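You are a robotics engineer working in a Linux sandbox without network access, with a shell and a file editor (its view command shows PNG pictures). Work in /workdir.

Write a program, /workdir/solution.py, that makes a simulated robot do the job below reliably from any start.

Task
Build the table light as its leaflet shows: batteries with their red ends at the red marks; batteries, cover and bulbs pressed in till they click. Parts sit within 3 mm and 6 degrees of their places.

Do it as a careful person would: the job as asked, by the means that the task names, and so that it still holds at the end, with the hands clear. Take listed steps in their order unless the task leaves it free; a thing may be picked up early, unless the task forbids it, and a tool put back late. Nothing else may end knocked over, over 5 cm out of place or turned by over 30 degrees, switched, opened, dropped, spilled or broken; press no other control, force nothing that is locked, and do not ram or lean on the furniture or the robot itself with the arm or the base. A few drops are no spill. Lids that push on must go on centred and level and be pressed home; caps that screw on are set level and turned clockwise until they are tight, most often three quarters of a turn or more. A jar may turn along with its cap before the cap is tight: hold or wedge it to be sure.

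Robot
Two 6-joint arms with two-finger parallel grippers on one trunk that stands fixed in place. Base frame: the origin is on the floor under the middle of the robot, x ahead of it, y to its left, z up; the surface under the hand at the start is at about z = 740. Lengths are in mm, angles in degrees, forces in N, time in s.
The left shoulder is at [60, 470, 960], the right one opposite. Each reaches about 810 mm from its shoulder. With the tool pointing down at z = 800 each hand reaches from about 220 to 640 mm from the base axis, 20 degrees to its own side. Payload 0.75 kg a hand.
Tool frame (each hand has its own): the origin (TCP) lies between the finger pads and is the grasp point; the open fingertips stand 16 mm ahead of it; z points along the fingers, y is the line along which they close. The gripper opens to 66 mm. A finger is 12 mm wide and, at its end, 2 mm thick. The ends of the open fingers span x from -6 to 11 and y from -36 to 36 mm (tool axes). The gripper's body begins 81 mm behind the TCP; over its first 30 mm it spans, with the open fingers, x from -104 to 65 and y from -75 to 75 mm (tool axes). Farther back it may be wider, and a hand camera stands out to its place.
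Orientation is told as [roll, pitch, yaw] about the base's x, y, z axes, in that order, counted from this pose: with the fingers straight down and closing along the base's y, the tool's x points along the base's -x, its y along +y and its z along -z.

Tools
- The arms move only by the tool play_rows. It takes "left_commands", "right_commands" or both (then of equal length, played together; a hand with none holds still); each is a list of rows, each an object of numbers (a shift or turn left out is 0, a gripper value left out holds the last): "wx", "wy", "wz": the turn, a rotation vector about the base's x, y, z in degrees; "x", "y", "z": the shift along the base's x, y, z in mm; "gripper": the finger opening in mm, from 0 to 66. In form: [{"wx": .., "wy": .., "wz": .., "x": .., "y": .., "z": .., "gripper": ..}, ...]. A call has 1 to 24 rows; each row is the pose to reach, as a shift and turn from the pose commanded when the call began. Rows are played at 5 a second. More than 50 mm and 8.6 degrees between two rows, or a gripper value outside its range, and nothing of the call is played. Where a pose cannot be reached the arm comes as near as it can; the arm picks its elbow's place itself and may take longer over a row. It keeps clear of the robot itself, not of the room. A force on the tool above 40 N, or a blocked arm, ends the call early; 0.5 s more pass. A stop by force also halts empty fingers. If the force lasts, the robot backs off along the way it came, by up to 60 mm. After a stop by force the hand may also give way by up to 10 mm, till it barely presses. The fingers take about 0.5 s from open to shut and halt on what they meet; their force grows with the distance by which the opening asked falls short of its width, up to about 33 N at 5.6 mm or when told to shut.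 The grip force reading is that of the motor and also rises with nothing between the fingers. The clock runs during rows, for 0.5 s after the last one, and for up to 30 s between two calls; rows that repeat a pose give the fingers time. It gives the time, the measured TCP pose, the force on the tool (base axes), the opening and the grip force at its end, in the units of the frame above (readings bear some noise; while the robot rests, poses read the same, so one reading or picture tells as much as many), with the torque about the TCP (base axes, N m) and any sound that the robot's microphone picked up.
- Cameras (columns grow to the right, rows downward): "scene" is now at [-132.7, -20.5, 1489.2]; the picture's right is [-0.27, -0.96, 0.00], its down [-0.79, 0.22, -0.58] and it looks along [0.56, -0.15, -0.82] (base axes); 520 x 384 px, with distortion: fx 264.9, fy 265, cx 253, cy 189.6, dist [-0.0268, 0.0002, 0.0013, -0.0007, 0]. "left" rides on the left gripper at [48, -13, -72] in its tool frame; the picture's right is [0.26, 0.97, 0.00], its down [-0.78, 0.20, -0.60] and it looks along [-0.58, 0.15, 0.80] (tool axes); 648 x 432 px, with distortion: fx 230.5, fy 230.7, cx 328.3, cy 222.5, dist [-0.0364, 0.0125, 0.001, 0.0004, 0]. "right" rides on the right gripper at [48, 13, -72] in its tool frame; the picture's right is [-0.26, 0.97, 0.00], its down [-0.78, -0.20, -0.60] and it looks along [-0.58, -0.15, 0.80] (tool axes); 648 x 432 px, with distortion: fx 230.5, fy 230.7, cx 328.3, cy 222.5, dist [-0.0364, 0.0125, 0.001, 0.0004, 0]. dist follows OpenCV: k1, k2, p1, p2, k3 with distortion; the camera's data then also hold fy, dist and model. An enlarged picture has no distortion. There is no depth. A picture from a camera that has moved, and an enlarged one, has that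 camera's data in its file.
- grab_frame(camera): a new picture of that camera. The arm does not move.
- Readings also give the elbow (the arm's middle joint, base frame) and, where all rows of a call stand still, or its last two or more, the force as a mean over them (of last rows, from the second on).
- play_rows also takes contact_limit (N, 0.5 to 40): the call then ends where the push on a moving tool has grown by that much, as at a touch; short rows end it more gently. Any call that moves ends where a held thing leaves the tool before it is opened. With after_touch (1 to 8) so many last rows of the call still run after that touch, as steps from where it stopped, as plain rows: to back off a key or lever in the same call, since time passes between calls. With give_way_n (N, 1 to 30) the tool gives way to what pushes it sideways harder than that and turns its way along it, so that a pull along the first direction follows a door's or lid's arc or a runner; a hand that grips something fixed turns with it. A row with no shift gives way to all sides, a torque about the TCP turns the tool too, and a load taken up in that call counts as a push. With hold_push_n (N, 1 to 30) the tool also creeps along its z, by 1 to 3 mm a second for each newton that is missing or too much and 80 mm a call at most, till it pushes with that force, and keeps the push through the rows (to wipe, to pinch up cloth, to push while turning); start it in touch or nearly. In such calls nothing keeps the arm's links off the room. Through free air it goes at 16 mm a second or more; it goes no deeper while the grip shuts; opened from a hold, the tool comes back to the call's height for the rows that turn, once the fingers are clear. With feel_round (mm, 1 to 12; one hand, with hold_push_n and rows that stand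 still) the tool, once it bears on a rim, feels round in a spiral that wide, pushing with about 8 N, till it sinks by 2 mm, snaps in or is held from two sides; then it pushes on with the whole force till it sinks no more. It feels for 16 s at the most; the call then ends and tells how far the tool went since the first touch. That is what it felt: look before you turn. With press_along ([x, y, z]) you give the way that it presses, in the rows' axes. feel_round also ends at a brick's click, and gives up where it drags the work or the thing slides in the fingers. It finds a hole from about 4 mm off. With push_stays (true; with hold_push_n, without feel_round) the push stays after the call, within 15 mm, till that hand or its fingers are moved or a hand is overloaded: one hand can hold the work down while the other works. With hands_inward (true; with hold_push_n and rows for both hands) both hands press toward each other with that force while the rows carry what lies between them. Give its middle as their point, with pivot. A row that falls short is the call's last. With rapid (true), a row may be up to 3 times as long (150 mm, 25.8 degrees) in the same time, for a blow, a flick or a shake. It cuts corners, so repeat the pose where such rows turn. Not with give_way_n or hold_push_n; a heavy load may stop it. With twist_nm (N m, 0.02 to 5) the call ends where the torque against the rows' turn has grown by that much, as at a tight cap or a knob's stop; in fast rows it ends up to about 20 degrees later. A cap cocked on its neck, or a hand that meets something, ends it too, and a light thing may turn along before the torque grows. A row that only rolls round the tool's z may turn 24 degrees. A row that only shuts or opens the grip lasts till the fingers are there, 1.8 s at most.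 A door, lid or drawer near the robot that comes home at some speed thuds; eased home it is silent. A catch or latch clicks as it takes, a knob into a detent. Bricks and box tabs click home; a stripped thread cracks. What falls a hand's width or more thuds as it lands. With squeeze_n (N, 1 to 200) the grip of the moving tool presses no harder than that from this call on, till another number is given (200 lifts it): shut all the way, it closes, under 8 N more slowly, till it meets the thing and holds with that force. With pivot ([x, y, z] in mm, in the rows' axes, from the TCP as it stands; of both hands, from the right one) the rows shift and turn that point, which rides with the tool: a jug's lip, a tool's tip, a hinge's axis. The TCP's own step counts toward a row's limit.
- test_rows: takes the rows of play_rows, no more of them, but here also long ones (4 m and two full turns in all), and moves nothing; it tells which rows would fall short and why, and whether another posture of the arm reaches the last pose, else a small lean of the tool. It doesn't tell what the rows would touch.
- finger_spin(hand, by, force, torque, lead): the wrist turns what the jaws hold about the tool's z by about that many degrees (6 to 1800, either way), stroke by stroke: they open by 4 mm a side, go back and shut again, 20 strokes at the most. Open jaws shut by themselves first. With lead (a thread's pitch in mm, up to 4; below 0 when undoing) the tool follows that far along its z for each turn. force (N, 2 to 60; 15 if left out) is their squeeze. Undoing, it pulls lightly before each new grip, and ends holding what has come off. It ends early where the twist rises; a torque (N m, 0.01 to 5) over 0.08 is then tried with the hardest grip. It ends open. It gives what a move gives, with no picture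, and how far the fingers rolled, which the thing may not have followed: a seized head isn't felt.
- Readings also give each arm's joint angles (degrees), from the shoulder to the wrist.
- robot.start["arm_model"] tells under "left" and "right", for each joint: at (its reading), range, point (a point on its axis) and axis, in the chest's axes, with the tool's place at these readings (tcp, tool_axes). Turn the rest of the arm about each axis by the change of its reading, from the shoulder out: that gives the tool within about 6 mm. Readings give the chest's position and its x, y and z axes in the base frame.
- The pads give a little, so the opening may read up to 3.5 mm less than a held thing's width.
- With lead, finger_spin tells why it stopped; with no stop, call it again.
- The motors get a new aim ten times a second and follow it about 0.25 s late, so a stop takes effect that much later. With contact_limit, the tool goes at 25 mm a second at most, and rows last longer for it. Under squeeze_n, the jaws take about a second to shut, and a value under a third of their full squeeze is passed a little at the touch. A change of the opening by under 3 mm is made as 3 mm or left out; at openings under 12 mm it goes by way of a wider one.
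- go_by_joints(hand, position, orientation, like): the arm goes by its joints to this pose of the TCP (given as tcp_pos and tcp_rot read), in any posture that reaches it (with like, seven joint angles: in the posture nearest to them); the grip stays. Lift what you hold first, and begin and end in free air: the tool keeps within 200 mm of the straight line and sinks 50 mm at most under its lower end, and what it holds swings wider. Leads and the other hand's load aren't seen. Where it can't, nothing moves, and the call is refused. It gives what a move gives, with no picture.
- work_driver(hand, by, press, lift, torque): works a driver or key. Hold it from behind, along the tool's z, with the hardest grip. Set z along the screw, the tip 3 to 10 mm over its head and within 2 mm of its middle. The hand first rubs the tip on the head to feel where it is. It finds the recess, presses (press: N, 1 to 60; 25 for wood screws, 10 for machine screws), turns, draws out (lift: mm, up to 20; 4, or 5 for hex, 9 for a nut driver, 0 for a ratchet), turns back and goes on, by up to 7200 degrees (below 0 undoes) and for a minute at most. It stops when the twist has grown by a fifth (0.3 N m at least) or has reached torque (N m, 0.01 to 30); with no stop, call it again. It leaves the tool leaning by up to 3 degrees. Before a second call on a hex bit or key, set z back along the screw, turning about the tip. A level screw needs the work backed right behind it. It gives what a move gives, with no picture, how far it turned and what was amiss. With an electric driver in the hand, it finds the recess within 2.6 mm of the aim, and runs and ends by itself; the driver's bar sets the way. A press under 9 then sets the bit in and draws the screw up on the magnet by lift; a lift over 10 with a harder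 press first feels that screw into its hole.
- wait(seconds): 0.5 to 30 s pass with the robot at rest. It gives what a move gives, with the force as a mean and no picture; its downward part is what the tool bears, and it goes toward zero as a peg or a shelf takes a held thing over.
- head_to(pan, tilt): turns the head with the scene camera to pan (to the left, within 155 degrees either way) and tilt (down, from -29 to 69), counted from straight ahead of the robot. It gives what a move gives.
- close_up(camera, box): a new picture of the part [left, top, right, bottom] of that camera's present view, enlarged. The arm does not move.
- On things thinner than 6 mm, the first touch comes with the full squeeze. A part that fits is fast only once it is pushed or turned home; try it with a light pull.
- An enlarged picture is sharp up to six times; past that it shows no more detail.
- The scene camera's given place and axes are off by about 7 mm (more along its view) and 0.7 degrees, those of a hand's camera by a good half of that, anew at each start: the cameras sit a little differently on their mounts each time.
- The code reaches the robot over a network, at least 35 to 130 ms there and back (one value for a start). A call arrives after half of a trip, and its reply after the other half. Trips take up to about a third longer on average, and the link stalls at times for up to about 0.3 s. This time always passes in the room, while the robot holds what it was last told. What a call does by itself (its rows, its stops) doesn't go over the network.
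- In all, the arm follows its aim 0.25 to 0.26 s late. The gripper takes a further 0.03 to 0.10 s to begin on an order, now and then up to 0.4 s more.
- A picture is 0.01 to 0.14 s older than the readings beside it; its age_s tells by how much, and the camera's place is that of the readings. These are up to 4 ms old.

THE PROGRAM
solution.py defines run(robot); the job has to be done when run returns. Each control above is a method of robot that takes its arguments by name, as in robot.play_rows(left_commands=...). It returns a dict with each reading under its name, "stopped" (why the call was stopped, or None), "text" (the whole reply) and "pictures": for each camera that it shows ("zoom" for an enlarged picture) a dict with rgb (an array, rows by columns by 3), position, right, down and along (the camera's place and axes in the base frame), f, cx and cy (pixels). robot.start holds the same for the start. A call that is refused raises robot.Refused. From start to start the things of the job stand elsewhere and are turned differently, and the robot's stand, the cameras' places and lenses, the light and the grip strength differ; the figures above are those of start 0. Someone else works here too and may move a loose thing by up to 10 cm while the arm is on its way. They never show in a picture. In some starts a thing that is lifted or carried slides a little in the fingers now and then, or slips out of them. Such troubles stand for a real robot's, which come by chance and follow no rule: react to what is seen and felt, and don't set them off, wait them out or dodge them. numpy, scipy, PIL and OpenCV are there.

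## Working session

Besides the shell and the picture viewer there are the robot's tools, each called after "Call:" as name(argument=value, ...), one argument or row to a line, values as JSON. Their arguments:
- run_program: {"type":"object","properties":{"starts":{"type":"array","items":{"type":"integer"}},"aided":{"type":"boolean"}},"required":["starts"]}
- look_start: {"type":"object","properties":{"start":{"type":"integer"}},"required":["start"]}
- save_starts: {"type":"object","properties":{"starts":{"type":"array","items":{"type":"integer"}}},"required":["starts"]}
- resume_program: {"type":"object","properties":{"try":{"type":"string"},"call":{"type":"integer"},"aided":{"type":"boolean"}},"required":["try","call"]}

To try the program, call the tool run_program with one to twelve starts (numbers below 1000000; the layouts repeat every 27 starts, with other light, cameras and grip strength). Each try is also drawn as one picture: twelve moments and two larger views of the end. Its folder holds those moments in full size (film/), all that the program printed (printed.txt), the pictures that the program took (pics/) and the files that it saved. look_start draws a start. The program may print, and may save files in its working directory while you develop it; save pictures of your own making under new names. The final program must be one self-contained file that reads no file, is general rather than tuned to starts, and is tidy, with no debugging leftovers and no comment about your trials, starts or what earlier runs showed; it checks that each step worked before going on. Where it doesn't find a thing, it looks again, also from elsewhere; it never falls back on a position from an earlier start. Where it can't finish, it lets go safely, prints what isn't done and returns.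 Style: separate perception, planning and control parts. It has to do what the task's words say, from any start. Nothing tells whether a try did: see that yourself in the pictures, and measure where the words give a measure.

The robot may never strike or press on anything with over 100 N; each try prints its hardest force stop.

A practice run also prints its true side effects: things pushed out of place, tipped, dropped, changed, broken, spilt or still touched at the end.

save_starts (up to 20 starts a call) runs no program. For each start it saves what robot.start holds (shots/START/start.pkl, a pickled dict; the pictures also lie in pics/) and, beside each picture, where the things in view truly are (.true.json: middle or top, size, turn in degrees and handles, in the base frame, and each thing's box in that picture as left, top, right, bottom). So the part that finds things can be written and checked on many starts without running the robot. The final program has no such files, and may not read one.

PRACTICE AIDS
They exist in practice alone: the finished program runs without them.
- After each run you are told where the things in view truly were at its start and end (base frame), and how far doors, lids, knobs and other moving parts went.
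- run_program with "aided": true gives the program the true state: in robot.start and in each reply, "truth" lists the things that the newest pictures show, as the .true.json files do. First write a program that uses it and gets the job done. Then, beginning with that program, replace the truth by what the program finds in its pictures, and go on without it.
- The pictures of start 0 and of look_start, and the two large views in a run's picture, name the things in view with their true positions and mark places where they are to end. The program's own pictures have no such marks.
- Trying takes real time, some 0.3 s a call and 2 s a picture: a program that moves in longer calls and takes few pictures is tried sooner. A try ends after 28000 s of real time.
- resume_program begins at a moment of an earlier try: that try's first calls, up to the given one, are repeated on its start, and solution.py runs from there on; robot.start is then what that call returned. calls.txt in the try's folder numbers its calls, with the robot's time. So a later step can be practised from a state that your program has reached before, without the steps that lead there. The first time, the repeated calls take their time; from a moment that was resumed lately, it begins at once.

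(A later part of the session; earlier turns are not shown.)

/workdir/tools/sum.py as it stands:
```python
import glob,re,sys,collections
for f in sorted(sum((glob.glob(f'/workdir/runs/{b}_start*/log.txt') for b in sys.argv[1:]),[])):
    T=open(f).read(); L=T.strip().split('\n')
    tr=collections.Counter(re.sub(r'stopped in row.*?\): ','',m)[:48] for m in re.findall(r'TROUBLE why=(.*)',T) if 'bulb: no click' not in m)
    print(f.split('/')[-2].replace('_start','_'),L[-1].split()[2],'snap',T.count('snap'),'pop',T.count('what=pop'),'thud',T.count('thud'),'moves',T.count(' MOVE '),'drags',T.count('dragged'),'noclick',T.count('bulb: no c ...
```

Call:
run_program(
  starts=[102,103,126,105,106,121,108,109,110,113,114,115],
  aided=true,
)

```text
start 102: the program ran to its end; ended at 1375 s after 1024 calls; force stops 0; side effects: none; picture: runs/036_start102/film.png
truly, at the start (base frame, mm): table light base middle [512.0, -31.0, 761.0], turned 23.0 degrees; short stem middle [390.0, 260.0, 779.0], turned 90.0 degrees; red shade middle [600.0, -289.0, 768.0], turned -179.0 degrees; medium stem middle [321.0, 253.0, 780.0], turned 96.0 degrees; yellow shade middle [359.0, -410.0, 768.0], turned -74.0 degrees; tall stem middle [661.0, 244.0, 798.0], turned 43.0 degrees; green shade middle [658.0, -304.0, 768.0], turned -130.0 degrees; medium stem middle [585.0, 327.0, 788.0], turned 174.0 degrees; purple shade middle [671.0, -237.0, 768.0], turned -108.0 degrees; short stem middle [641.0, 150.0, 778.0], turned 93.0 degrees; blue shade middle [418.0, -385.0, 768.0], turned -167.0 degrees; push-in bulb middle [338.0, 190.0, 755.0], turned -112.0 degrees; push-in bulb middle [375.0, 121.0, 747.0], turned 3.0 degrees; push-in bulb middle [493.0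, 284.0, 755.0], turned 21.0 degrees; push-in bulb middle [348.0, 356.0, 755.0], turned 167.0 degrees; battery middle [582.0, 142.0, 755.0], turned 9.0 degrees
truly, at the end (base frame, mm): table light base middle [431.0, -15.0, 761.0], turned 92.0 degrees; short stem middle [399.0, 84.0, 782.0], turned -99.0 degrees; red shade middle [407.0, -115.0, 817.0], turned -99.0 degrees; medium stem middle [401.0, 33.0, 792.0], turned -53.0 degrees; yellow shade middle [405.0, -66.0, 837.0], turned -115.0 degrees; tall stem middle [403.0, -17.0, 802.0], turned -17.0 degrees; green shade middle [404.0, -17.0, 857.0], turned -90.0 degrees; medium stem middle [405.0, -66.0, 792.0], turned 83.0 degrees; purple shade middle [402.0, 33.0, 837.0], turned -8.0 degrees; short stem middle [406.0, -116.0, 782.0], turned 42.0 degrees; blue shade middle [399.0, 84.0, 817.0], turned 73.0 degrees; push-in bulb middle [405.0, -66.0, 844.0], turned -170.0 degrees; push-in bulb middle [403.0, -17.0, 864.0], turned 157.0 degrees; push-in bulb middle [401.0, 33.0, 844.0], turned 72.0 degrees; push-in bulb middle [399.0, 84.0, 824.0], turned 61.0 degrees; battery middle [457.0, 14.0, 780.0], turned 92.0 degrees
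bulb: no click here, so it is tried elsewhere
bulb: no click here, so it is tried elsewhere
bulb: no click here, so it is tried elsewhere
bulb: no click here, so it is tried elsewhere
bulb: no click here, so it is tried elsewhere
green shade: not found where it was
The light is built.

start 103: the program ran to its end; ended at 1414 s after 989 calls; force stops 0; side effects: none; picture: runs/036_start103/film.png
truly, at the start (base frame, mm): table light base middle [492.0, -82.0, 761.0], turned 87.0 degrees; short stem middle [542.0, 237.0, 778.0], turned -31.0 degrees; red shade middle [529.0, -300.0, 768.0], turned -36.0 degrees; medium stem middle [512.0, 67.0, 774.0], turned -31.0 degrees; yellow shade middle [665.0, -367.0, 768.0], turned -73.0 degrees; tall stem middle [440.0, 282.0, 799.0], turned 90.0 degrees; green shade middle [602.0, -262.0, 768.0], turned 112.0 degrees; medium stem middle [440.0, 138.0, 789.0], turned 90.0 degrees; purple shade middle [583.0, -386.0, 768.0], turned -139.0 degrees; short stem middle [377.0, 182.0, 770.0], turned -157.0 degrees; blue shade middle [490.0, -424.0, 768.0], turned -73.0 degrees; push-in bulb middle [656.0, 194.0, 755.0], turned -131.0 degrees; push-in bulb middle [371.0, 229.0, 747.0], turned -164.0 degrees; push-in bulb middle [420.0, 383.0, 747.0], turned -104.0 degrees; push-in bulb middle [394.0, 74.0, 747.0], turned -46.0 degrees; push-in bulb middle [629.0, 344.0, 747.0], turned 174.0 degrees
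truly, at the end (base frame, mm): table light base middle [458.0, -78.0, 761.0], turned 98.0 degrees; short stem middle [416.0, 17.0, 782.0], turned 59.0 degrees; red shade middle [529.0, -300.0, 768.0], turned -37.0 degrees; medium stem middle [437.0, -132.0, 792.0], turned 143.0 degrees; yellow shade middle [665.0, -367.0, 768.0], turned -74.0 degrees; tall stem middle [431.0, -82.0, 802.0], turned -60.0 degrees; green shade middle [602.0, -262.0, 768.0], turned 112.0 degrees; medium stem middle [423.0, -33.0, 792.0], turned -20.0 degrees; purple shade middle [583.0, -386.0, 768.0], turned -139.0 degrees; short stem middle [445.0, -181.0, 782.0], turned -106.0 degrees; blue shade middle [490.0, -424.0, 768.0], turned -73.0 degrees; push-in bulb middle [416.0, 17.0, 824.0], turned 79.0 degrees; push-in bulb middle [423.0, -33.0, 844.0], turned -34.0 degrees; push-in bulb middle [431.0, -82.0, 864.0], turned 76.0 degrees; push-in bulb middle [437.0, -132.0, 844.0], turned -70.0 degrees; push-in bulb middle [629.0, 344.0, 747.0], turned 174.0 degrees
the fingers met something on the way down
stem: not found where it was
no way is found to bring a bulb to its place
no way is found to bring a bulb to its place
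no way is found to bring a bulb to its place
no way is found to bring a bulb to its place
Stopped: too many attempts
Not done: bulb, red shade, yellow shade, green shade, purple shade, blue shade

start 126: the program ran to its end; ended at 1360 s after 1006 calls; force stops 0; side effects: none; picture: runs/036_start126/film.png
truly, at the start (base frame, mm): table light base middle [530.0, -52.0, 761.0], turned 12.0 degrees; short stem middle [321.0, 144.0, 770.0], turned 147.0 degrees; red shade middle [340.0, -245.0, 768.0], turned -157.0 degrees; medium stem middle [633.0, 235.0, 788.0], turned -137.0 degrees; yellow shade middle [416.0, -215.0, 768.0], turned 31.0 degrees; tall stem middle [493.0, 206.0, 798.0], turned -122.0 degrees; green shade middle [481.0, -230.0, 768.0], turned -30.0 degrees; medium stem middle [429.0, 121.0, 780.0], turned 19.0 degrees; purple shade middle [473.0, -406.0, 768.0], turned 111.0 degrees; short stem middle [605.0, 414.0, 754.0], turned 170.0 degrees; blue shade middle [475.0, -322.0, 768.0], turned -154.0 degrees; push-in bulb middle [582.0, 306.0, 755.0], turned 155.0 degrees; push-in bulb middle [600.0, 154.0, 755.0], turned -144.0 degrees; push-in bulb middle [514.0, 116.0, 747.0], turned -80.0 degrees; push-in bulb middle [495.0, 352.0, 755.0], turned 168.0 degrees; battery middle [653.0, 348.0, 755.0], turned -82.0 degrees
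truly, at the end (base frame, mm): table light base middle [429.0, -20.0, 761.0], turned 80.0 degrees; short stem middle [420.0, 83.0, 782.0], turned -175.0 degrees; red shade middle [383.0, -113.0, 817.0], turned 123.0 degrees; medium stem middle [392.0, -64.0, 792.0], turned 174.0 degrees; yellow shade middle [392.0, -63.0, 837.0], turned -39.0 degrees; tall stem middle [402.0, -15.0, 802.0], turned -121.0 degrees; green shade middle [402.0, -16.0, 857.0], turned -70.0 degrees; medium stem middle [411.0, 34.0, 792.0], turned -151.0 degrees; purple shade middle [411.0, 33.0, 837.0], turned 70.0 degrees; blue shade middle [419.0, 84.0, 817.0], turned 127.0 degrees; push-in bulb middle [392.0, -64.0, 844.0], turned -121.0 degrees; push-in bulb middle [402.0, -15.0, 864.0], turned 55.0 degrees; push-in bulb middle [411.0, 34.0, 844.0], turned -33.0 degrees; battery middle [461.0, 3.0, 781.0], turned 79.0 degrees; battery middle [451.0, -53.0, 780.0], turned 81.0 degrees; battery cover middle [456.0, -25.0, 781.0], turned -100.0 degrees
the fingers met something on the way down
bulb: no click here, so it is tried elsewhere
bulb: no click here, so it is tried elsewhere
The light is built.

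start 105: the program ran to its end; ended at 1415 s after 1055 calls; force stops 0; side effects: none; picture: runs/036_start105/film.png
truly, at the start (base frame, mm): table light base middle [599.0, -105.0, 761.0], turned -92.0 degrees; short stem middle [468.0, 24.0, 770.0], turned -70.0 degrees; red shade middle [453.0, -433.0, 768.0], turned -178.0 degrees; medium stem middle [504.0, 218.0, 788.0], turned 19.0 degrees; yellow shade middle [650.0, -282.0, 768.0], turned 122.0 degrees; tall stem middle [346.0, 224.0, 798.0], turned 15.0 degrees; green shade middle [383.0, -312.0, 768.0], turned -11.0 degrees; medium stem middle [652.0, 275.0, 788.0], turned 74.0 degrees; purple shade middle [497.0, -497.0, 768.0], turned 122.0 degrees; short stem middle [546.0, 294.0, 758.0], turned 163.0 degrees; blue shade middle [414.0, -489.0, 768.0], turned 109.0 degrees; push-in bulb middle [427.0, -2.0, 747.0], turned 106.0 degrees; push-in bulb middle [354.0, 96.0, 755.0], turned 62.0 degrees; push-in bulb middle [561.0, 111.0, 755.0], turned -42.0 degrees; push-in bulb middle [661.0, 192.0, 755.0], turned -49.0 degrees; push-in bulb middle [341.0, 169.0, 755.0], turned -169.0 degrees
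truly, at the end (base frame, mm): table light base middle [454.0, -103.0, 761.0], turned 4.0 degrees; short stem middle [352.0, -83.0, 782.0], turned -74.0 degrees; red shade middle [352.0, -84.0, 817.0], turned -77.0 degrees; medium stem middle [502.0, -72.0, 792.0], turned -70.0 degrees; yellow shade middle [402.0, -79.0, 837.0], turned 104.0 degrees; tall stem middle [452.0, -76.0, 802.0], turned -85.0 degrees; green shade middle [452.0, -75.0, 857.0], turned 80.0 degrees; medium stem middle [402.0, -79.0, 792.0], turned 54.0 degrees; purple shade middle [502.0, -73.0, 837.0], turned -128.0 degrees; short stem middle [551.0, -68.0, 782.0], turned 50.0 degrees; blue shade middle [552.0, -69.0, 817.0], turned -130.0 degrees; push-in bulb middle [352.0, -83.0, 824.0], turned -148.0 degrees; push-in bulb middle [502.0, -72.0, 844.0], turned 108.0 degrees; push-in bulb middle [452.0, -76.0, 864.0], turned -178.0 degrees; push-in bulb middle [402.0, -79.0, 844.0], turned -78.0 degrees; push-in bulb middle [551.0, -68.0, 824.0], turned 67.0 degrees
stem: not found where it was
stem: not found where it was
bulb: no click here, so it is tried elsewhere
bulb: no click here, so it is tried elsewhere
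bulb: no click here, so it is tried elsewhere
The light is built.

start 106: the program ran to its end; ended at 1587 s after 1163 calls; force stops 0; side effects: none; picture: runs/036_start106/film.png
truly, at the start (base frame, mm): table light base middle [404.0, -116.0, 761.0], turned -21.0 degrees; short stem middle [502.0, 152.0, 778.0], turned -130.0 degrees; red shade middle [411.0, -367.0, 768.0], turned 40.0 degrees; medium stem middle [221.0, 151.0, 780.0], turned -163.0 degrees; yellow shade middle [563.0, -277.0, 768.0], turned -158.0 degrees; tall stem middle [222.0, 298.0, 790.0], turned 107.0 degrees; green shade middle [456.0, -479.0, 768.0], turned 159.0 degrees; medium stem middle [442.0, 159.0, 765.0], turned -93.0 degrees; purple shade middle [389.0, -296.0, 768.0], turned -174.0 degrees; short stem middle [358.0, 22.0, 758.0], turned -46.0 degrees; blue shade middle [240.0, -352.0, 764.0], turned 4.0 degrees; push-in bulb middle [417.0, 257.0, 755.0], turned -96.0 degrees; push-in bulb middle [571.0, 145.0, 755.0], turned -165.0 degrees; push-in bulb middle [259.0, 220.0, 755.0], turned 8.0 degrees; push-in bulb middle [249.0, 93.0, 755.0], turned 142.0 degrees; push-in bulb middle [311.0, 274.0, 755.0], turned -117.0 degrees
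truly, at the end (base frame, mm): table light base middle [385.0, -98.0, 761.0], turned -22.0 degrees; short stem middle [302.0, -36.0, 782.0], turned 130.0 degrees; red shade middle [302.0, -36.0, 817.0], turned -122.0 degrees; medium stem middle [442.0, -90.0, 792.0], turned -40.0 degrees; yellow shade middle [348.0, -54.0, 837.0], turned -42.0 degrees; tall stem middle [395.0, -72.0, 802.0], turned -152.0 degrees; green shade middle [394.0, -72.0, 857.0], turned 27.0 degrees; medium stem middle [348.0, -53.0, 792.0], turned -117.0 degrees; purple shade middle [442.0, -90.0, 837.0], turned 26.0 degrees; short stem middle [488.0, -108.0, 782.0], turned 134.0 degrees; blue shade middle [488.0, -108.0, 817.0], turned -52.0 degrees; push-in bulb middle [488.0, -108.0, 824.0], turned 106.0 degrees; push-in bulb middle [348.0, -53.0, 844.0], turned -179.0 degrees; push-in bulb middle [395.0, -72.0, 864.0], turned 86.0 degrees; push-in bulb middle [442.0, -90.0, 844.0], turned -68.0 degrees; push-in bulb middle [302.0, -36.0, 824.0], turned 96.0 degrees
stem: it is of another length
stem: it does not go in
bulb: no click here, so it is tried elsewhere
The light is built.

start 121: the program ran to its end; ended at 1239 s after 926 calls; force stops 0; side effects: none; picture: runs/036_start121/film.png
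truly, at the start (base frame, mm): table light base middle [517.0, 48.0, 761.0], turned 145.0 degrees; short stem middle [273.0, 345.0, 770.0], turned -69.0 degrees; red shade middle [268.0, -354.0, 764.0], turned 140.0 degrees; medium stem middle [441.0, 376.0, 788.0], turned 168.0 degrees; yellow shade middle [304.0, -279.0, 768.0], turned -119.0 degrees; tall stem middle [342.0, 383.0, 799.0], turned 90.0 degrees; green shade middle [375.0, -236.0, 768.0], turned 140.0 degrees; medium stem middle [394.0, 166.0, 757.0], turned 178.0 degrees; purple shade middle [572.0, -240.0, 768.0], turned 19.0 degrees; short stem middle [465.0, 444.0, 770.0], turned -135.0 degrees; blue shade middle [569.0, -318.0, 768.0], turned -92.0 degrees; push-in bulb middle [610.0, 204.0, 755.0], turned -166.0 degrees; push-in bulb middle [579.0, 409.0, 755.0], turned -75.0 degrees; push-in bulb middle [289.0, 407.0, 755.0], turned -139.0 degrees; push-in bulb middle [582.0, 253.0, 755.0], turned -76.0 degrees; push-in bulb middle [621.0, 415.0, 755.0], turned 174.0 degrees
truly, at the end (base frame, mm): table light base middle [462.0, -21.0, 761.0], turned -175.0 degrees; short stem middle [366.0, -58.0, 782.0], turned 142.0 degrees; red shade middle [565.0, -39.0, 817.0], turned -29.0 degrees; medium stem middle [515.0, -44.0, 792.0], turned -113.0 degrees; yellow shade middle [515.0, -43.0, 837.0], turned -31.0 degrees; tall stem middle [465.0, -48.0, 802.0], turned -179.0 degrees; green shade middle [466.0, -48.0, 857.0], turned 10.0 degrees; medium stem middle [415.0, -53.0, 792.0], turned -100.0 degrees; purple shade middle [416.0, -53.0, 837.0], turned -1.0 degrees; short stem middle [565.0, -39.0, 782.0], turned -28.0 degrees; blue shade middle [366.0, -59.0, 817.0], turned -142.0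 degrees; push-in bulb middle [565.0, -39.0, 824.0], turned 139.0 degrees; push-in bulb middle [465.0, -48.0, 864.0], turned 106.0 degrees; push-in bulb middle [515.0, -44.0, 844.0], turned 80.0 degrees; push-in bulb middle [366.0, -58.0, 824.0], turned 145.0 degrees; battery middle [431.0, 4.0, 780.0], turned -174.0 degrees
battery: it does not go in
stem: not found where it was
bulb: no click here, so it is tried elsewhere
The light is built.

start 108: the program ran to its end; ended at 1418 s after 1061 calls; force stops 0; side effects: none; picture: runs/036_start108/film.png
truly, at the start (base frame, mm): table light base middle [515.0, -184.0, 761.0], turned 163.0 degrees; short stem middle [573.0, 138.0, 778.0], turned -135.0 degrees; red shade middle [573.0, -448.0, 768.0], turned 146.0 degrees; medium stem middle [536.0, 241.0, 780.0], turned -28.0 degrees; yellow shade middle [269.0, -344.0, 764.0], turned -172.0 degrees; tall stem middle [299.0, 175.0, 798.0], turned -161.0 degrees; green shade middle [580.0, -513.0, 768.0], turned 27.0 degrees; medium stem middle [443.0, 136.0, 788.0], turned -179.0 degrees; purple shade middle [565.0, -354.0, 768.0], turned 156.0 degrees; short stem middle [637.0, -15.0, 770.0], turned 16.0 degrees; blue shade middle [496.0, -558.0, 768.0], turned 27.0 degrees; push-in bulb middle [588.0, 189.0, 755.0], turned -18.0 degrees; push-in bulb middle [383.0, -26.0, 747.0], turned 74.0 degrees; push-in bulb middle [519.0, 188.0, 755.0], turned -89.0 degrees; push-in bulb middle [516.0, 27.0, 755.0], turned 174.0 degrees; push-in bulb middle [277.0, 107.0, 751.0], turned -163.0 degrees
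truly, at the end (base frame, mm): table light base middle [408.0, -114.0, 761.0], turned 172.0 degrees; short stem middle [305.0, -129.0, 782.0], turned 155.0 degrees; red shade middle [503.0, -156.0, 817.0], turned -165.0 degrees; yellow shade middle [454.0, -148.0, 837.0], turned 5.0 degrees; tall stem middle [404.0, -142.0, 802.0], turned 119.0 degrees; green shade middle [404.0, -143.0, 857.0], turned 6.0 degrees; medium stem middle [453.0, -149.0, 792.0], turned -109.0 degrees; purple shade middle [355.0, -136.0, 837.0], turned 116.0 degrees; short stem middle [503.0, -156.0, 782.0], turned 87.0 degrees; blue shade middle [305.0, -129.0, 817.0], turned -83.0 degrees; push-in bulb middle [305.0, -129.0, 824.0], turned 83.0 degrees; push-in bulb middle [355.0, -136.0, 844.0], turned -174.0 degrees; push-in bulb middle [404.0, -142.0, 864.0], turned 88.0 degrees; push-in bulb middle [453.0, -149.0, 844.0], turned -82.0 degrees; push-in bulb middle [503.0, -156.0, 824.0], turned -42.0 degrees; battery middle [383.0, -84.0, 781.0], turned 173.0 degrees
base: not found where it was
bulb: no click here, so it is tried elsewhere
bulb: no click here, so it is tried elsewhere
bulb: no click here, so it is tried elsewhere
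The light is built.

start 109: the program ran to its end; ended at 1463 s after 1073 calls; force stops 0; side effects: none; picture: runs/036_start109/film.png
truly, at the start (base frame, mm): table light base middle [369.0, -32.0, 761.0], turned 170.0 degrees; short stem middle [234.0, 139.0, 758.0], turned 85.0 degrees; red shade middle [228.0, -379.0, 764.0], turned 170.0 degrees; medium stem middle [553.0, 124.0, 788.0], turned 159.0 degrees; yellow shade middle [402.0, -321.0, 768.0], turned -98.0 degrees; tall stem middle [290.0, 282.0, 799.0], turned 90.0 degrees; green shade middle [577.0, -215.0, 765.0], turned 61.0 degrees; medium stem middle [223.0, 316.0, 780.0], turned 175.0 degrees; purple shade middle [219.0, -277.0, 764.0], turned 59.0 degrees; short stem middle [481.0, 192.0, 778.0], turned 17.0 degrees; blue shade middle [406.0, -395.0, 768.0], turned -90.0 degrees; push-in bulb middle [336.0, 327.0, 755.0], turned 92.0 degrees; push-in bulb middle [454.0, 65.0, 747.0], turned -68.0 degrees; push-in bulb middle [246.0, 65.0, 747.0], turned 174.0 degrees; push-in bulb middle [361.0, 94.0, 755.0], turned -122.0 degrees; push-in bulb middle [496.0, 355.0, 747.0], turned 17.0 degrees
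truly, at the end (base frame, mm): table light base middle [368.0, -33.0, 761.0], turned 171.0 degrees; short stem middle [462.0, -77.0, 782.0], turned 3.0 degrees; red shade middle [461.0, -77.0, 817.0], turned 119.0 degrees; medium stem middle [413.0, -69.0, 792.0], turned 159.0 degrees; yellow shade middle [413.0, -70.0, 837.0], turned -16.0 degrees; tall stem middle [364.0, -61.0, 802.0], turned -150.0 degrees; green shade middle [364.0, -61.0, 857.0], turned 19.0 degrees; medium stem middle [314.0, -53.0, 792.0], turned -35.0 degrees; purple shade middle [314.0, -54.0, 837.0], turned -142.0 degrees; short stem middle [265.0, -45.0, 782.0], turned -3.0 degrees; blue shade middle [265.0, -45.0, 817.0], turned -1.0 degrees; push-in bulb middle [265.0, -45.0, 824.0], turned 44.0 degrees; push-in bulb middle [413.0, -69.0, 844.0], turned -63.0 degrees; push-in bulb middle [364.0, -61.0, 864.0], turned 37.0 degrees; push-in bulb middle [314.0, -53.0, 844.0], turned 80.0 degrees; battery middle [344.0, -2.0, 780.0], turned 171.0 degrees
bulb: no click here, so it is tried elsewhere
bulb: no click here, so it is tried elsewhere
stem: not found where it was
stem: not found where it was
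stem: not found where it was
bulb: no click here, so it is tried elsewhere
bulb: no click here, so it is tried elsewhere
The light is built.

start 110: the program ran to its end; ended at 1204 s after 812 calls; force stops 0; side effects: none; picture: runs/036_start110/film.png
truly, at the start (base frame, mm): table light base middle [496.0, 20.0, 761.0], turned -147.0 degrees; short stem middle [472.0, 450.0, 770.0], turned -6.0 degrees; red shade middle [553.0, -248.0, 768.0], turned -17.0 degrees; medium stem middle [439.0, 371.0, 788.0], turned 84.0 degrees; yellow shade middle [264.0, -335.0, 766.0], turned 139.0 degrees; tall stem middle [295.0, 401.0, 798.0], turned 172.0 degrees; green shade middle [538.0, -323.0, 768.0], turned -81.0 degrees; medium stem middle [570.0, 329.0, 788.0], turned 110.0 degrees; purple shade middle [408.0, -367.0, 768.0], turned -172.0 degrees; short stem middle [533.0, 196.0, 778.0], turned 139.0 degrees; blue shade middle [301.0, -231.0, 768.0], turned 43.0 degrees; push-in bulb middle [523.0, 306.0, 755.0], turned 5.0 degrees; push-in bulb middle [271.0, 242.0, 747.0], turned -177.0 degrees; push-in bulb middle [253.0, 292.0, 747.0], turned -146.0 degrees; push-in bulb middle [300.0, 322.0, 755.0], turned 116.0 degrees; push-in bulb middle [418.0, 174.0, 747.0], turned 168.0 degrees
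truly, at the end (base frame, mm): table light base middle [424.0, 11.0, 761.0], turned -168.0 degrees; short stem middle [332.0, -36.0, 782.0], turned 65.0 degrees; red shade middle [528.0, 4.0, 817.0], turned -67.0 degrees; medium stem middle [381.0, -27.0, 792.0], turned -16.0 degrees; yellow shade middle [480.0, -7.0, 837.0], turned 134.0 degrees; tall stem middle [430.0, -16.0, 802.0], turned 72.0 degrees; green shade middle [430.0, -15.0, 857.0], turned 8.0 degrees; medium stem middle [479.0, -6.0, 792.0], turned 50.0 degrees; purple shade middle [380.0, -27.0, 837.0], turned -62.0 degrees; short stem middle [528.0, 3.0, 782.0], turned 69.0 degrees; blue shade middle [333.0, -37.0, 817.0], turned 123.0 degrees; push-in bulb middle [528.0, 3.0, 824.0], turned 87.0 degrees; push-in bulb middle [381.0, -27.0, 844.0], turned 168.0 degrees; push-in bulb middle [479.0, -6.0, 844.0], turned 94.0 degrees; push-in bulb middle [332.0, -36.0, 824.0], turned 174.0 degrees; battery middle [447.0, 43.0, 780.0], turned -168.0 degrees
bulb: no click here, so it is tried elsewhere
the right arm stopped: stopped in row 6 (right hand): the held thing left the tool; the commanded pose is now the measured one
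The light is built.

start 113: the program ran to its end; ended at 1190 s after 861 calls; force stops 0; side effects: none; picture: runs/036_start113/film.png
truly, at the start (base frame, mm): table light base middle [453.0, -20.0, 761.0], turned -23.0 degrees; short stem middle [261.0, 329.0, 778.0], turned -129.0 degrees; red shade middle [351.0, -295.0, 768.0], turned -9.0 degrees; medium stem middle [427.0, 118.0, 780.0], turned -9.0 degrees; yellow shade middle [533.0, -345.0, 768.0], turned 169.0 degrees; tall stem middle [493.0, 434.0, 754.0], turned -5.0 degrees; green shade middle [277.0, -383.0, 768.0], turned -45.0 degrees; medium stem middle [232.0, 126.0, 780.0], turned -115.0 degrees; purple shade middle [350.0, -411.0, 768.0], turned -50.0 degrees; short stem middle [499.0, 225.0, 778.0], turned 64.0 degrees; blue shade middle [561.0, -248.0, 768.0], turned 110.0 degrees; push-in bulb middle [419.0, 370.0, 755.0], turned 113.0 degrees; push-in bulb middle [540.0, 163.0, 755.0], turned -158.0 degrees; push-in bulb middle [559.0, 268.0, 755.0], turned 81.0 degrees; push-in bulb middle [253.0, 219.0, 755.0], turned 173.0 degrees; push-in bulb middle [399.0, 266.0, 755.0], turned -133.0 degrees
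truly, at the end (base frame, mm): table light base middle [393.0, -15.0, 761.0], turned -21.0 degrees; short stem middle [310.0, 47.0, 782.0], turned -129.0 degrees; red shade middle [311.0, 48.0, 817.0], turned 72.0 degrees; medium stem middle [450.0, -7.0, 792.0], turned 61.0 degrees; yellow shade middle [357.0, 29.0, 837.0], turned -131.0 degrees; tall stem middle [403.0, 11.0, 802.0], turned -171.0 degrees; green shade middle [402.0, 11.0, 857.0], turned 66.0 degrees; medium stem middle [357.0, 29.0, 792.0], turned 36.0 degrees; purple shade middle [450.0, -8.0, 837.0], turned 50.0 degrees; short stem middle [496.0, -25.0, 782.0], turned 114.0 degrees; blue shade middle [495.0, -25.0, 817.0], turned -118.0 degrees; push-in bulb middle [496.0, -25.0, 824.0], turned 81.0 degrees; push-in bulb middle [357.0, 29.0, 844.0], turned 75.0 degrees; push-in bulb middle [403.0, 11.0, 864.0], turned 74.0 degrees; push-in bulb middle [450.0, -7.0, 844.0], turned 83.0 degrees; push-in bulb middle [310.0, 47.0, 824.0], turned 154.0 degrees
bulb: no click here, so it is tried elsewhere
bulb: no click here, so it is tried elsewhere
The light is built.

start 114: the program ran to its end; ended at 1279 s after 894 calls; force stops 0; side effects: none; picture: runs/036_start114/film.png
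truly, at the start (base frame, mm): table light base middle [357.0, 32.0, 761.0], turned -162.0 degrees; short stem middle [290.0, 310.0, 779.0], turned 90.0 degrees; red shade middle [429.0, -297.0, 768.0], turned -139.0 degrees; medium stem middle [615.0, 358.0, 754.0], turned -52.0 degrees; yellow shade middle [524.0, -295.0, 768.0], turned 31.0 degrees; tall stem middle [222.0, 289.0, 790.0], turned -69.0 degrees; green shade middle [246.0, -321.0, 768.0], turned -127.0 degrees; medium stem middle [388.0, 335.0, 788.0], turned 120.0 degrees; purple shade middle [442.0, -151.0, 768.0], turned 77.0 degrees; short stem middle [445.0, 197.0, 778.0], turned -106.0 degrees; blue shade middle [502.0, -175.0, 768.0], turned -100.0 degrees; push-in bulb middle [522.0, 213.0, 755.0], turned 77.0 degrees; push-in bulb middle [493.0, 309.0, 755.0], turned 90.0 degrees; push-in bulb middle [243.0, 177.0, 751.0], turned -109.0 degrees; push-in bulb middle [537.0, 316.0, 755.0], turned 179.0 degrees; push-in bulb middle [596.0, 213.0, 747.0], turned -16.0 degrees
truly, at the end (base frame, mm): table light base middle [356.0, 30.0, 761.0], turned -162.0 degrees; short stem middle [269.0, -28.0, 782.0], turned 100.0 degrees; red shade middle [460.0, 34.0, 817.0], turned 2.0 degrees; medium stem middle [412.0, 19.0, 792.0], turned -63.0 degrees; yellow shade middle [411.0, 18.0, 837.0], turned 110.0 degrees; green shade middle [365.0, 4.0, 857.0], turned 105.0 degrees; medium stem middle [317.0, -12.0, 792.0], turned 42.0 degrees; purple shade middle [317.0, -12.0, 837.0], turned 118.0 degrees; short stem middle [459.0, 34.0, 782.0], turned 175.0 degrees; blue shade middle [269.0, -28.0, 817.0], turned -69.0 degrees; push-in bulb middle [269.0, -28.0, 824.0], turned 97.0 degrees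; push-in bulb middle [412.0, 19.0, 844.0], turned 52.0 degrees; push-in bulb middle [317.0, -12.0, 844.0], turned 131.0 degrees; push-in bulb middle [459.0, 34.0, 824.0], turned -5.0 degrees; battery middle [320.0, 47.0, 780.0], turned -162.0 degrees; battery middle [374.0, 65.0, 780.0], turned -162.0 degrees
stem: not found where it was
bulb: no click here, so it is tried elsewhere
bulb: no click here, so it is tried elsewhere
bulb: no click here, so it is tried elsewhere
the fingers met something on the way down
The light is built.

start 115: the program ran to its end; ended at 1440 s after 1068 calls; force stops 0; side effects: none; picture: runs/036_start115/film.png
truly, at the start (base frame, mm): table light base middle [398.0, -21.0, 761.0], turned 54.0 degrees; short stem middle [391.0, 230.0, 778.0], turned 16.0 degrees; red shade middle [434.0, -194.0, 768.0], turned 44.0 degrees; medium stem middle [226.0, 359.0, 780.0], turned -85.0 degrees; yellow shade middle [529.0, -334.0, 768.0], turned 62.0 degrees; tall stem middle [608.0, 277.0, 785.0], turned 15.0 degrees; green shade middle [342.0, -225.0, 768.0], turned -24.0 degrees; medium stem middle [224.0, 141.0, 780.0], turned 134.0 degrees; purple shade middle [219.0, -328.0, 764.0], turned -88.0 degrees; short stem middle [514.0, 240.0, 778.0], turned -21.0 degrees; blue shade middle [357.0, -395.0, 768.0], turned -139.0 degrees; push-in bulb middle [479.0, 366.0, 755.0], turned -131.0 degrees; push-in bulb middle [389.0, 368.0, 755.0], turned 161.0 degrees; push-in bulb middle [290.0, 332.0, 768.0], turned -71.0 degrees; push-in bulb middle [484.0, 307.0, 755.0], turned -162.0 degrees; push-in bulb middle [538.0, 395.0, 751.0], turned 112.0 degrees
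truly, at the end (base frame, mm): table light base middle [359.0, -39.0, 761.0], turned -11.0 degrees; short stem middle [266.0, 6.0, 782.0], turned 157.0 degrees; red shade middle [266.0, 6.0, 817.0], turned 94.0 degrees; yellow shade middle [316.0, -3.0, 837.0], turned 103.0 degrees; tall stem middle [364.0, -12.0, 802.0], turned 3.0 degrees; green shade middle [363.0, -12.0, 857.0], turned 48.0 degrees; purple shade middle [414.0, -21.0, 837.0], turned 81.0 degrees; short stem middle [462.0, -31.0, 782.0], turned -122.0 degrees; blue shade middle [463.0, -30.0, 817.0], turned 90.0 degrees; push-in bulb middle [266.0, 6.0, 824.0], turned 64.0 degrees; push-in bulb middle [364.0, -12.0, 864.0], turned 78.0 degrees; push-in bulb middle [315.0, -3.0, 864.0], turned 58.0 degrees; push-in bulb middle [413.0, -21.0, 844.0], turned 34.0 degrees; push-in bulb middle [462.0, -31.0, 824.0], turned 63.0 degrees; battery middle [326.0, -61.0, 780.0], turned -11.0 degrees; battery middle [382.0, -71.0, 780.0], turned -11.0 degrees
bulb: no click here, so it is tried elsewhere
bulb: no click here, so it is tried elsewhere
bulb: no click here, so it is tried elsewhere
bulb: no click here, so it is tried elsewhere
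bulb: no click here, so it is tried elsewhere
bulb: no click here, so it is tried elsewhere
bulb: no click here, so it is tried elsewhere
Not done: the click of a bulb
```

```bash
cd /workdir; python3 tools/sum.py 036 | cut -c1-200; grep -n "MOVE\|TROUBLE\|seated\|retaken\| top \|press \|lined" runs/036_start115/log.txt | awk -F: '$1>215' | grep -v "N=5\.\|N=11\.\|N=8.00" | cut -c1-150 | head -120
```

```text
036_102 1374s snap 8 pop 0 thud 0 moves 22 drags 1 noclick 5 {'green shade: not found where it was': 1}
036_103 1400s snap 7 pop 0 thud 0 moves 15 drags 1 noclick 0 {'the fingers met something on the way down': 1, 'stem: not found where it was': 1, 'UPSET no way is found to bring a bulb to its pla': 4}
036_105 1414s snap 8 pop 0 thud 0 moves 26 drags 2 noclick 3 {'stem: not found where it was': 2}
036_106 1586s snap 8 pop 0 thud 0 moves 24 drags 1 noclick 1 {'stem: it is of another length': 1, 'stem: it does not go in': 1}
036_108 1417s snap 8 pop 0 thud 0 moves 23 drags 1 noclick 3 {'base: not found where it was': 1}
036_109 1462s snap 8 pop 0 thud 0 moves 21 drags 0 noclick 4 {'stem: not found where it was': 3}
036_110 1203s snap 8 pop 0 thud 0 moves 20 drags 1 noclick 1 {'the right arm stopped: the held thing left the t': 1}
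036_113 1189s snap 8 pop 0 thud 0 moves 21 drags 1 noclick 2 {}
036_114 1278s snap 8 pop 0 thud 0 moves 22 drags 0 noclick 3 {'stem: not found where it was': 1, 'the fingers met something on the way down': 1}
036_115 1439s snap 7 pop 0 thud 0 moves 19 drags 1 noclick 7 {}
036_121 1238s snap 8 pop 0 thud 0 moves 21 drags 1 noclick 1 {'battery: it does not go in': 1, 'stem: not found where it was': 1}
036_126 1359s snap 8 pop 0 thud 0 moves 23 drags 1 noclick 2 {'the fingers met something on the way down': 1}
217:447 c382 557s lined miss=[-0.2 0.1 7.9 -0.7 -0.3 -0.0] f=[4.3 -5.7 0.4] q=[58.3 38.4 65.2 1.5 61.8 2.8]
220:451 c386 562s press N=12.96 miss=[-0.1 0.4 2.3 -0.8 -0.5 -0.1] f=[-1.9 1.7 14.9] click=0 w=13.70
221:452 c387 564s press N=19.01 miss=[-0.3 0.1 2.0 -0.9 -0.5 -0.1] f=[-1.1 1.8 19.9] click=0 w=13.70
224:456 c389 565s seated off=[-0.6 1.4 2.6 2.7 -1.1 -0.0] home=False f=[2.6 -4.3 3.4] slid=0.00 lowest=2.26
229:464 c397 574s top N=20.00 off=[1.7 2.7 -3.3] f=[0.3 1.4 18.2] click=0 w=5.60
230:465 c398 576s top N=29.00 off=[3.3 1.2 -3.8] f=[4.2 -5.4 30.8] click=0 w=5.60
237:486 c418 596s retaken off=[-1.1 1.4 2.4 2.3 1.3 -0.0] pressed=True
238:487 c419 598s TROUBLE why=bulb: no click here, so it is tried elsewhere
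244:502 c429 612s lined miss=[0.3 0.4 8.3 -0.1 0.1 -0.2] f=[0.4 -2.3 0.3] q=[66.1 35.9 74.3 -10.6 60.1 65.2]
247:506 c433 617s press N=13.14 miss=[-0.4 0.0 1.1 -0.5 -0.0 -0.4] f=[-1.0 1.5 14.0] click=0 w=13.70
248:507 c434 618s press N=19.27 miss=[-0.7 -0.3 0.8 -0.5 -0.1 -0.3] f=[-1.7 1.2 21.9] click=0 w=13.70
251:511 c436 620s seated off=[-1.1 0.0 1.2 0.1 1.6 -0.0] home=True f=[-1.9 6.4 0.1] slid=0.00 lowest=1.11
256:519 c444 629s top N=20.00 off=[-1.1 1.6 -2.1] f=[-1.1 1.1 16.7] click=0 w=5.20
257:520 c445 631s top N=29.00 off=[-0.8 0.5 -2.2] f=[-0.6 0.4 24.7] click=0 w=5.20
264:537 c461 648s retaken off=[-1.0 0.2 1.5 -0.2 0.9 -0.0] pressed=True
266:539 c464 653s MOVE part=bulb at=[472 368 755] arm=left cost=1.33 to=[360 -9.0 844] seat=True
278:574 c491 697s lined miss=[0.2 0.7 9.5 0.7 0.5 0.2] f=[-2.0 2.2 0.8] q=[40.4 45 69.2 59.7 70.4 -107.8]
281:578 c495 702s press N=12.83 miss=[-0.4 -1.3 0.6 0.4 1.0 0.3] f=[-0.5 0.5 15.5] click=0 w=13.70
282:579 c496 704s press N=18.81 miss=[-0.1 -1.7 0.3 0.4 0.9 0.4] f=[-2.0 3.0 19.6] click=0 w=13.70
285:583 c498 705s seated off=[0.1 -0.0 1.6 -1.8 1.6 0.0] home=True f=[-3.5 3.2 -0.1] slid=0.00 lowest=0.57
290:591 c506 715s top N=20.00 off=[-0.6 -0.0 -5.2] f=[-4.0 1.6 22.4] click=0 w=7.00
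291:592 c507 717s top N=29.00 off=[-0.2 -1.1 -6.2] f=[-0.4 0.2 30.4] click=0 w=7.90
298:607 c521 731s retaken off=[2.3 3.5 0.6 4.5 -1.6 -0.0] pressed=True
299:608 c522 734s TROUBLE why=bulb: no click here, so it is tried elsewhere
305:620 c529 741s lined miss=[0.2 0.1 9.3 -0.2 0.6 -0.2] f=[-6.7 4.6 1.2] q=[38.4 49.9 63.5 61.1 64.7 -103.5]
308:624 c533 746s press N=12.78 miss=[1.2 -0.0 0.3 -0.4 0.5 -0.5] f=[0.9 1.0 13.6] click=0 w=13.70
309:625 c534 747s press N=18.74 miss=[1.5 -0.5 0.2 -0.4 0.4 -0.3] f=[-1.7 0.4 19.9] click=0 w=13.70
312:629 c536 748s seated off=[1.5 4.5 0.9 4.6 -1.1 -0.0] home=True f=[-3.1 2.3 0.0] slid=0.00 lowest=0.31
313:630 c537 751s TROUBLE why=bulb: no click here, so it is tried elsewhere
319:645 c547 763s lined miss=[-0.1 0.1 14.3 -0.2 0.2 -0.2] f=[-0.6 -0.3 -2.5] q=[50.4 27.6 110.8 87.2 39.1 -125]
325:653 c553 772s seated off=[1.8 -3.1 8.7 -1.2 -0.1 0.0] home=False f=[0.8 -0.3 -1.3] slid=0.00 lowest=8.75
331:666 c562 781s lined miss=[-0.4 -0.5 9.3 0.4 -0.0 -0.1] f=[0.7 -0.1 0.8] q=[50.6 28.4 110 86.3 39 -124.2]
337:674 c568 790s seated off=[0.6 -2.7 9.0 -0.0 -0.1 0.0] home=False f=[-0.9 1.9 0.0] slid=0.00 lowest=8.49
343:688 c578 800s lined miss=[-0.8 0.0 9.0 -0.5 -0.2 0.7] f=[0.4 0.0 2.6] q=[51 28.1 111.1 89.1 38 -125.9]
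349:696 c584 809s seated off=[-1.0 -3.9 9.4 -0.6 -0.1 0.0] home=False f=[0.0 -0.7 0.0] slid=0.00 lowest=8.71
355:710 c594 819s lined miss=[0.1 -0.3 9.0 -0.3 -0.1 0.3] f=[0.0 0.4 1.6] q=[50.7 28 111.3 88.7 38 -125.6]
358:714 c598 824s press N=12.96 miss=[0.3 -1.1 2.0 -0.6 0.2 0.2] f=[-2.2 2.1 15.9] click=0 w=13.70
360:716 c599 826s press N=19.01 miss=[-0.1 -0.7 0.9 -0.4 0.2 0.1] f=[-0.7 0.5 20.6] click=1 w=13.70
361:717 c602 830s MOVE part=bulb at=[477 310 755] arm=left cost=1.54 to=[358 -11.0 844] seat=True
375:747 c622 865s lined miss=[0.3 0.2 10.3 -0.2 0.9 0.1] f=[-0.7 1.2 1.2] q=[38.9 46.4 70.7 65.9 71.8 -112.2]
378:751 c626 870s press N=13.14 miss=[0.5 -0.9 0.0 -0.4 1.4 0.1] f=[-1.8 1.4 14.9] click=0 w=13.70
379:752 c627 872s press N=19.27 miss=[0.6 -0.9 -0.2 -0.5 1.2 0.0] f=[3.0 -1.8 22.2] click=0 w=13.70
382:756 c629 873s seated off=[1.2 2.5 0.3 1.6 0.2 -0.0] home=True f=[-3.2 3.2 -0.5] slid=0.00 lowest=0.04
383:757 c630 875s TROUBLE why=bulb: no click here, so it is tried elsewhere
389:774 c642 887s lined miss=[0.0 0.4 10.3 0.2 -0.0 -0.8] f=[-4.9 1.9 1.0] q=[37 50.6 65.8 67.3 65.1 -107.9]
392:778 c646 892s press N=12.91 miss=[0.1 0.3 0.7 -0.1 0.2 -0.7] f=[-3.8 2.5 15.5] click=0 w=13.70
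394:780 c647 894s press N=18.94 miss=[0.2 0.3 -0.3 -0.2 0.1 -0.7] f=[-2.6 1.7 21.7] click=1 w=13.70
395:781 c650 898s MOVE part=bulb at=[530 401 751] arm=left cost=3.24 to=[359 -9.0 844] seat=True
407:816 c677 939s lined miss=[0.3 0.3 10.7 -0.3 -0.3 0.1] f=[-2.6 2.2 2.0] q=[36 51.9 82.7 99.3 79.7 -135.5]
410:820 c681 944s press N=13.05 miss=[-0.0 0.1 -0.3 -0.4 -0.1 0.2] f=[-1.0 0.7 14.5] click=0 w=13.70
411:821 c682 946s press N=19.14 miss=[0.1 0.3 -0.6 -0.6 0.1 0.1] f=[-3.8 2.9 20.5] click=0 w=13.70
414:825 c684 947s seated off=[0.1 1.3 -0.5 -0.3 -0.1 0.0] home=True f=[0.3 -0.9 0.2] slid=0.00 lowest=-0.35
415:826 c685 949s TROUBLE why=bulb: no click here, so it is tried elsewhere
421:842 c696 962s lined miss=[0.5 0.2 8.5 0.9 0.6 0.1] f=[3.7 -2.6 -2.0] q=[32.4 66 60.3 101.4 72.5 -126.3]
424:846 c700 967s press N=12.87 miss=[0.7 0.3 0.3 0.6 0.3 -0.2] f=[-4.1 1.7 15.0] click=0 w=13.70
426:848 c701 968s press N=18.88 miss=[0.8 0.3 -0.7 0.6 0.5 -0.3] f=[0.5 0.1 19.3] click=1 w=13.70
427:849 c704 973s MOVE part=bulb at=[382 371 755] arm=left cost=4.94 to=[289 354 773] seat=False
436:872 c725 1003s MOVE part=bulb at=[286 335 774] arm=left cost=0.76 to=[358 -8.0 844] seat=True
448:904 c748 1034s lined miss=[-0.0 -0.4 10.4 -0.1 -0.2 -0.2] f=[-3.4 3.2 0.1] q=[41.6 36.6 86 69.2 52.9 -108.3]
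451:908 c752 1039s press N=12.87 miss=[0.2 -2.1 0.3 -0.5 -0.2 -0.7] f=[-2.6 2.4 15.7] click=0 w=13.70
452:909 c753 1040s press N=18.88 miss=[0.8 -2.3 0.1 -0.5 -0.3 -0.6] f=[1.8 -1.5 20.1] click=0 w=13.70
455:913 c755 1042s seated off=[0.9 3.3 0.6 2.3 -0.7 -0.0] home=True f=[0.2 0.2 1.1] slid=0.00 lowest=0.27
460:921 c763 1052s top N=20.00 off=[-0.5 0.2 -4.2] f=[1.6 -1.1 21] click=0 w=6.70
461:922 c764 1053s top N=29.00 off=[-0.3 -0.2 -5.2] f=[-1.6 0.3 30.2] click=0 w=7.40
468:937 c778 1068s retaken off=[1.0 3.6 0.4 3.2 -0.8 0.0] pressed=True
469:938 c779 1070s TROUBLE why=bulb: no click here, so it is tried elsewhere
475:951 c787 1078s lined miss=[0.3 -0.6 11.2 -0.6 -0.5 -0.1] f=[-1.9 1.7 1.6] q=[41.6 35.8 87.7 71.1 51.3 -110.2]
478:955 c791 1083s press N=13.14 miss=[-0.4 -1.5 0.5 -0.8 -0.2 -0.6] f=[-2.5 2.5 16.5] click=0 w=13.30
479:956 c792 1084s press N=19.27 miss=[-0.7 -1.5 0.2 -0.7 -0.0 -0.7] f=[-2.2 1.2 20.2] click=0 w=13.30
482:960 c794 1086s seated off=[0.3 2.8 0.5 1.4 -0.6 -0.0] home=True f=[0.7 0.2 0.7] slid=0.00 lowest=0.53
487:969 c803 1097s top N=20.00 off=[0.8 -1.4 -3.1] f=[-3.5 2.5 21.5] click=0 w=6.70
488:970 c804 1099s top N=29.00 off=[0.7 -1.5 -3.5] f=[-2.4 2.0 31.6] click=0 w=6.70
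495:985 c818 1114s retaken off=[0.7 3.2 0.4 1.8 -0.2 0.0] pressed=True
496:986 c819 1116s TROUBLE why=bulb: no click here, so it is tried elsewhere
502:1002 c830 1128s lined miss=[-0.3 -0.6 10.0 0.3 0.6 -0.2] f=[-2.4 3.2 0.9] q=[40.6 40.7 78.1 64.5 61.7 -108.8]
505:1006 c834 1133s press N=12.91 miss=[0.2 -0.1 -0.1 0.3 0.7 -0.3] f=[-1.1 2.3 14.4] click=0 w=13.30
506:1007 c835 1134s press N=18.94 miss=[-0.1 0.2 -0.4 0.2 0.9 -0.3] f=[-2.8 1.6 20.3] click=0 w=13.30
509:1011 c837 1135s seated off=[1.6 3.3 0.5 2.6 -1.2 -0.0] home=True f=[0.6 -1.6 0.3] slid=0.00 lowest=-0.11
514:1021 c847 1148s top N=20.00 off=[-1.6 0.7 -2.8] f=[-3.0 1.5 21] click=0 w=5.90
515:1022 c848 1150s top N=29.00 off=[-1.4 0.3 -3.3] f=[-0.4 -0.1 30.2] click=0 w=5.90
522:1037 c862 1165s retaken off=[1.7 3.4 0.5 3.0 -1.1 -0.0] pressed=True
527:1043 c876 1173s MOVE part=blue shade at=[360 -391 768] arm=right cost=0.59 to=[459 -26 798] seat=True
539:1073 c897 1215s lined miss=[1.6 -0.6 12.7 0.6 0.2 0.5] f=[-7.3 -7.8 -0.6] q=[48.4 52 47.8 -4.3 72.1 47.9]
541:1076 c900 1219s press N=3.00 miss=[1.0 -0.3 0.1 0.6 0.1 0.4] f=[1.9 0.5 5.5] click=0 w=37.10
544:1080 c902 1221s seated off=[0.4 0.1 4.6 0.4 2.6 0.0] home=False f=[-4.2 -5.7 -0.9] slid=0.00 lowest=0.13
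550:1097 c915 1236s lined miss=[-2.0 -1.2 5.3 0.9 -0.8 1.1] f=[-6.6 -4.7 1.7] q=[49.3 48.8 56 -6.9 64.6 49.8]
552:1100 c918 1240s press N=3.00 miss=[-0.3 -0.7 0.3 0.9 -1.0 1.0] f=[0.0 -2.1 6.4] click=0 w=37.10
555:1104 c920 1241s seated off=[-0.9 -0.0 1.0 0.4 0.5 0.0] home=True f=[5.4 5.5 0.2] slid=0.00 lowest=0.30
559:1109 c923 1245s MOVE part=red shade at=[434 -188 768] arm=right cost=0.16 to=[261 8.0 798] seat=True
571:1139 c944 1281s lined miss=[0.0 -0.2 8.4 0.3 0.1 0.3] f=[-0.1 -1.0 2.2] q=[69.2 38.2 75.1 -8.3 65.1 89.8]
573:1142 c947 1284s press N=3.00 miss=[0.4 -0.3 0.7 0.2 -0.0 0.1] f=[-0.9 1.5 8.9] click=0 w=36.70
576:1146 c949 1286s seated off=[0.3 -0.3 1.0 0.3 0.6 0.0] home=True f=[-0.4 1.9 -0.2] slid=0.00 lowest=0.67
580:1151 c952 1290s MOVE part=yellow shade at=[532 -328 769] arm=right cost=0.17 to=[310 -1.0 818] seat=True
593:1183 c974 1324s lined miss=[0.2 -0.9 8.7 -0.3 -0.0 0.1] f=[-2.2 -4.0 0.6] q=[63.8 39.3 68.7 -7.4 70 80]
595:1186 c977 1328s press N=3.00 miss=[1.0 -0.4 0.5 0.3 -0.4 0.4] f=[-2.6 -5.2 6.4] click=0 w=37.30
598:1190 c979 1329s seated off=[-0.0 0.6 1.3 0.2 1.4 0.0] home=True f=[2.7 4.9 3.3] slid=0.00 lowest=0.51
602:1195 c982 1334s MOVE part=purple shade at=[219 -326 764] arm=right cost=0.66 to=[409 -18.0 818] seat=True
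614:1230 c1009 1376s lined miss=[0.6 -0.7 8.2 -0.1 0.2 0.7] f=[0.5 1.3 2.1] q=[60 42.5 68 -28.9 62.4 87.2]
616:1233 c1012 1380s press N=3.00 miss=[1.9 -0.1 0.4 0.1 -0.4 0.6] f=[-0.1 2.7 8.6] click=0 w=37.30
619:1237 c1014 1381s seated off=[1.1 0.5 2.0 0.3 1.5 0.0] home=True f=[-2.7 -5.8 0.2] slid=0.00 lowest=0.36
623:1242 c1017 1385s MOVE part=green shade at=[343 -220 768] arm=right cost=0.17 to=[360 -10.0 838] seat=True
635:1280 c1049 1426s lined miss=[-0.8 0.1 7.8 1.3 -0.7 0.8] f=[-0.2 -0.2 2.2] q=[58.5 37.6 68.1 -6.4 67 64.3]
637:1283 c1052 1430s press N=3.00 miss=[-0.3 0.6 0.9 1.3 -1.0 0.8] f=[3.2 2.4 8.8] click=0 w=37.10
640:1287 c1054 1431s seated off=[-1.3 0.0 1.5 -0.1 0.7 0.0] home=True f=[0.7 2.0 -0.3] slid=0.00 lowest=0.90
```

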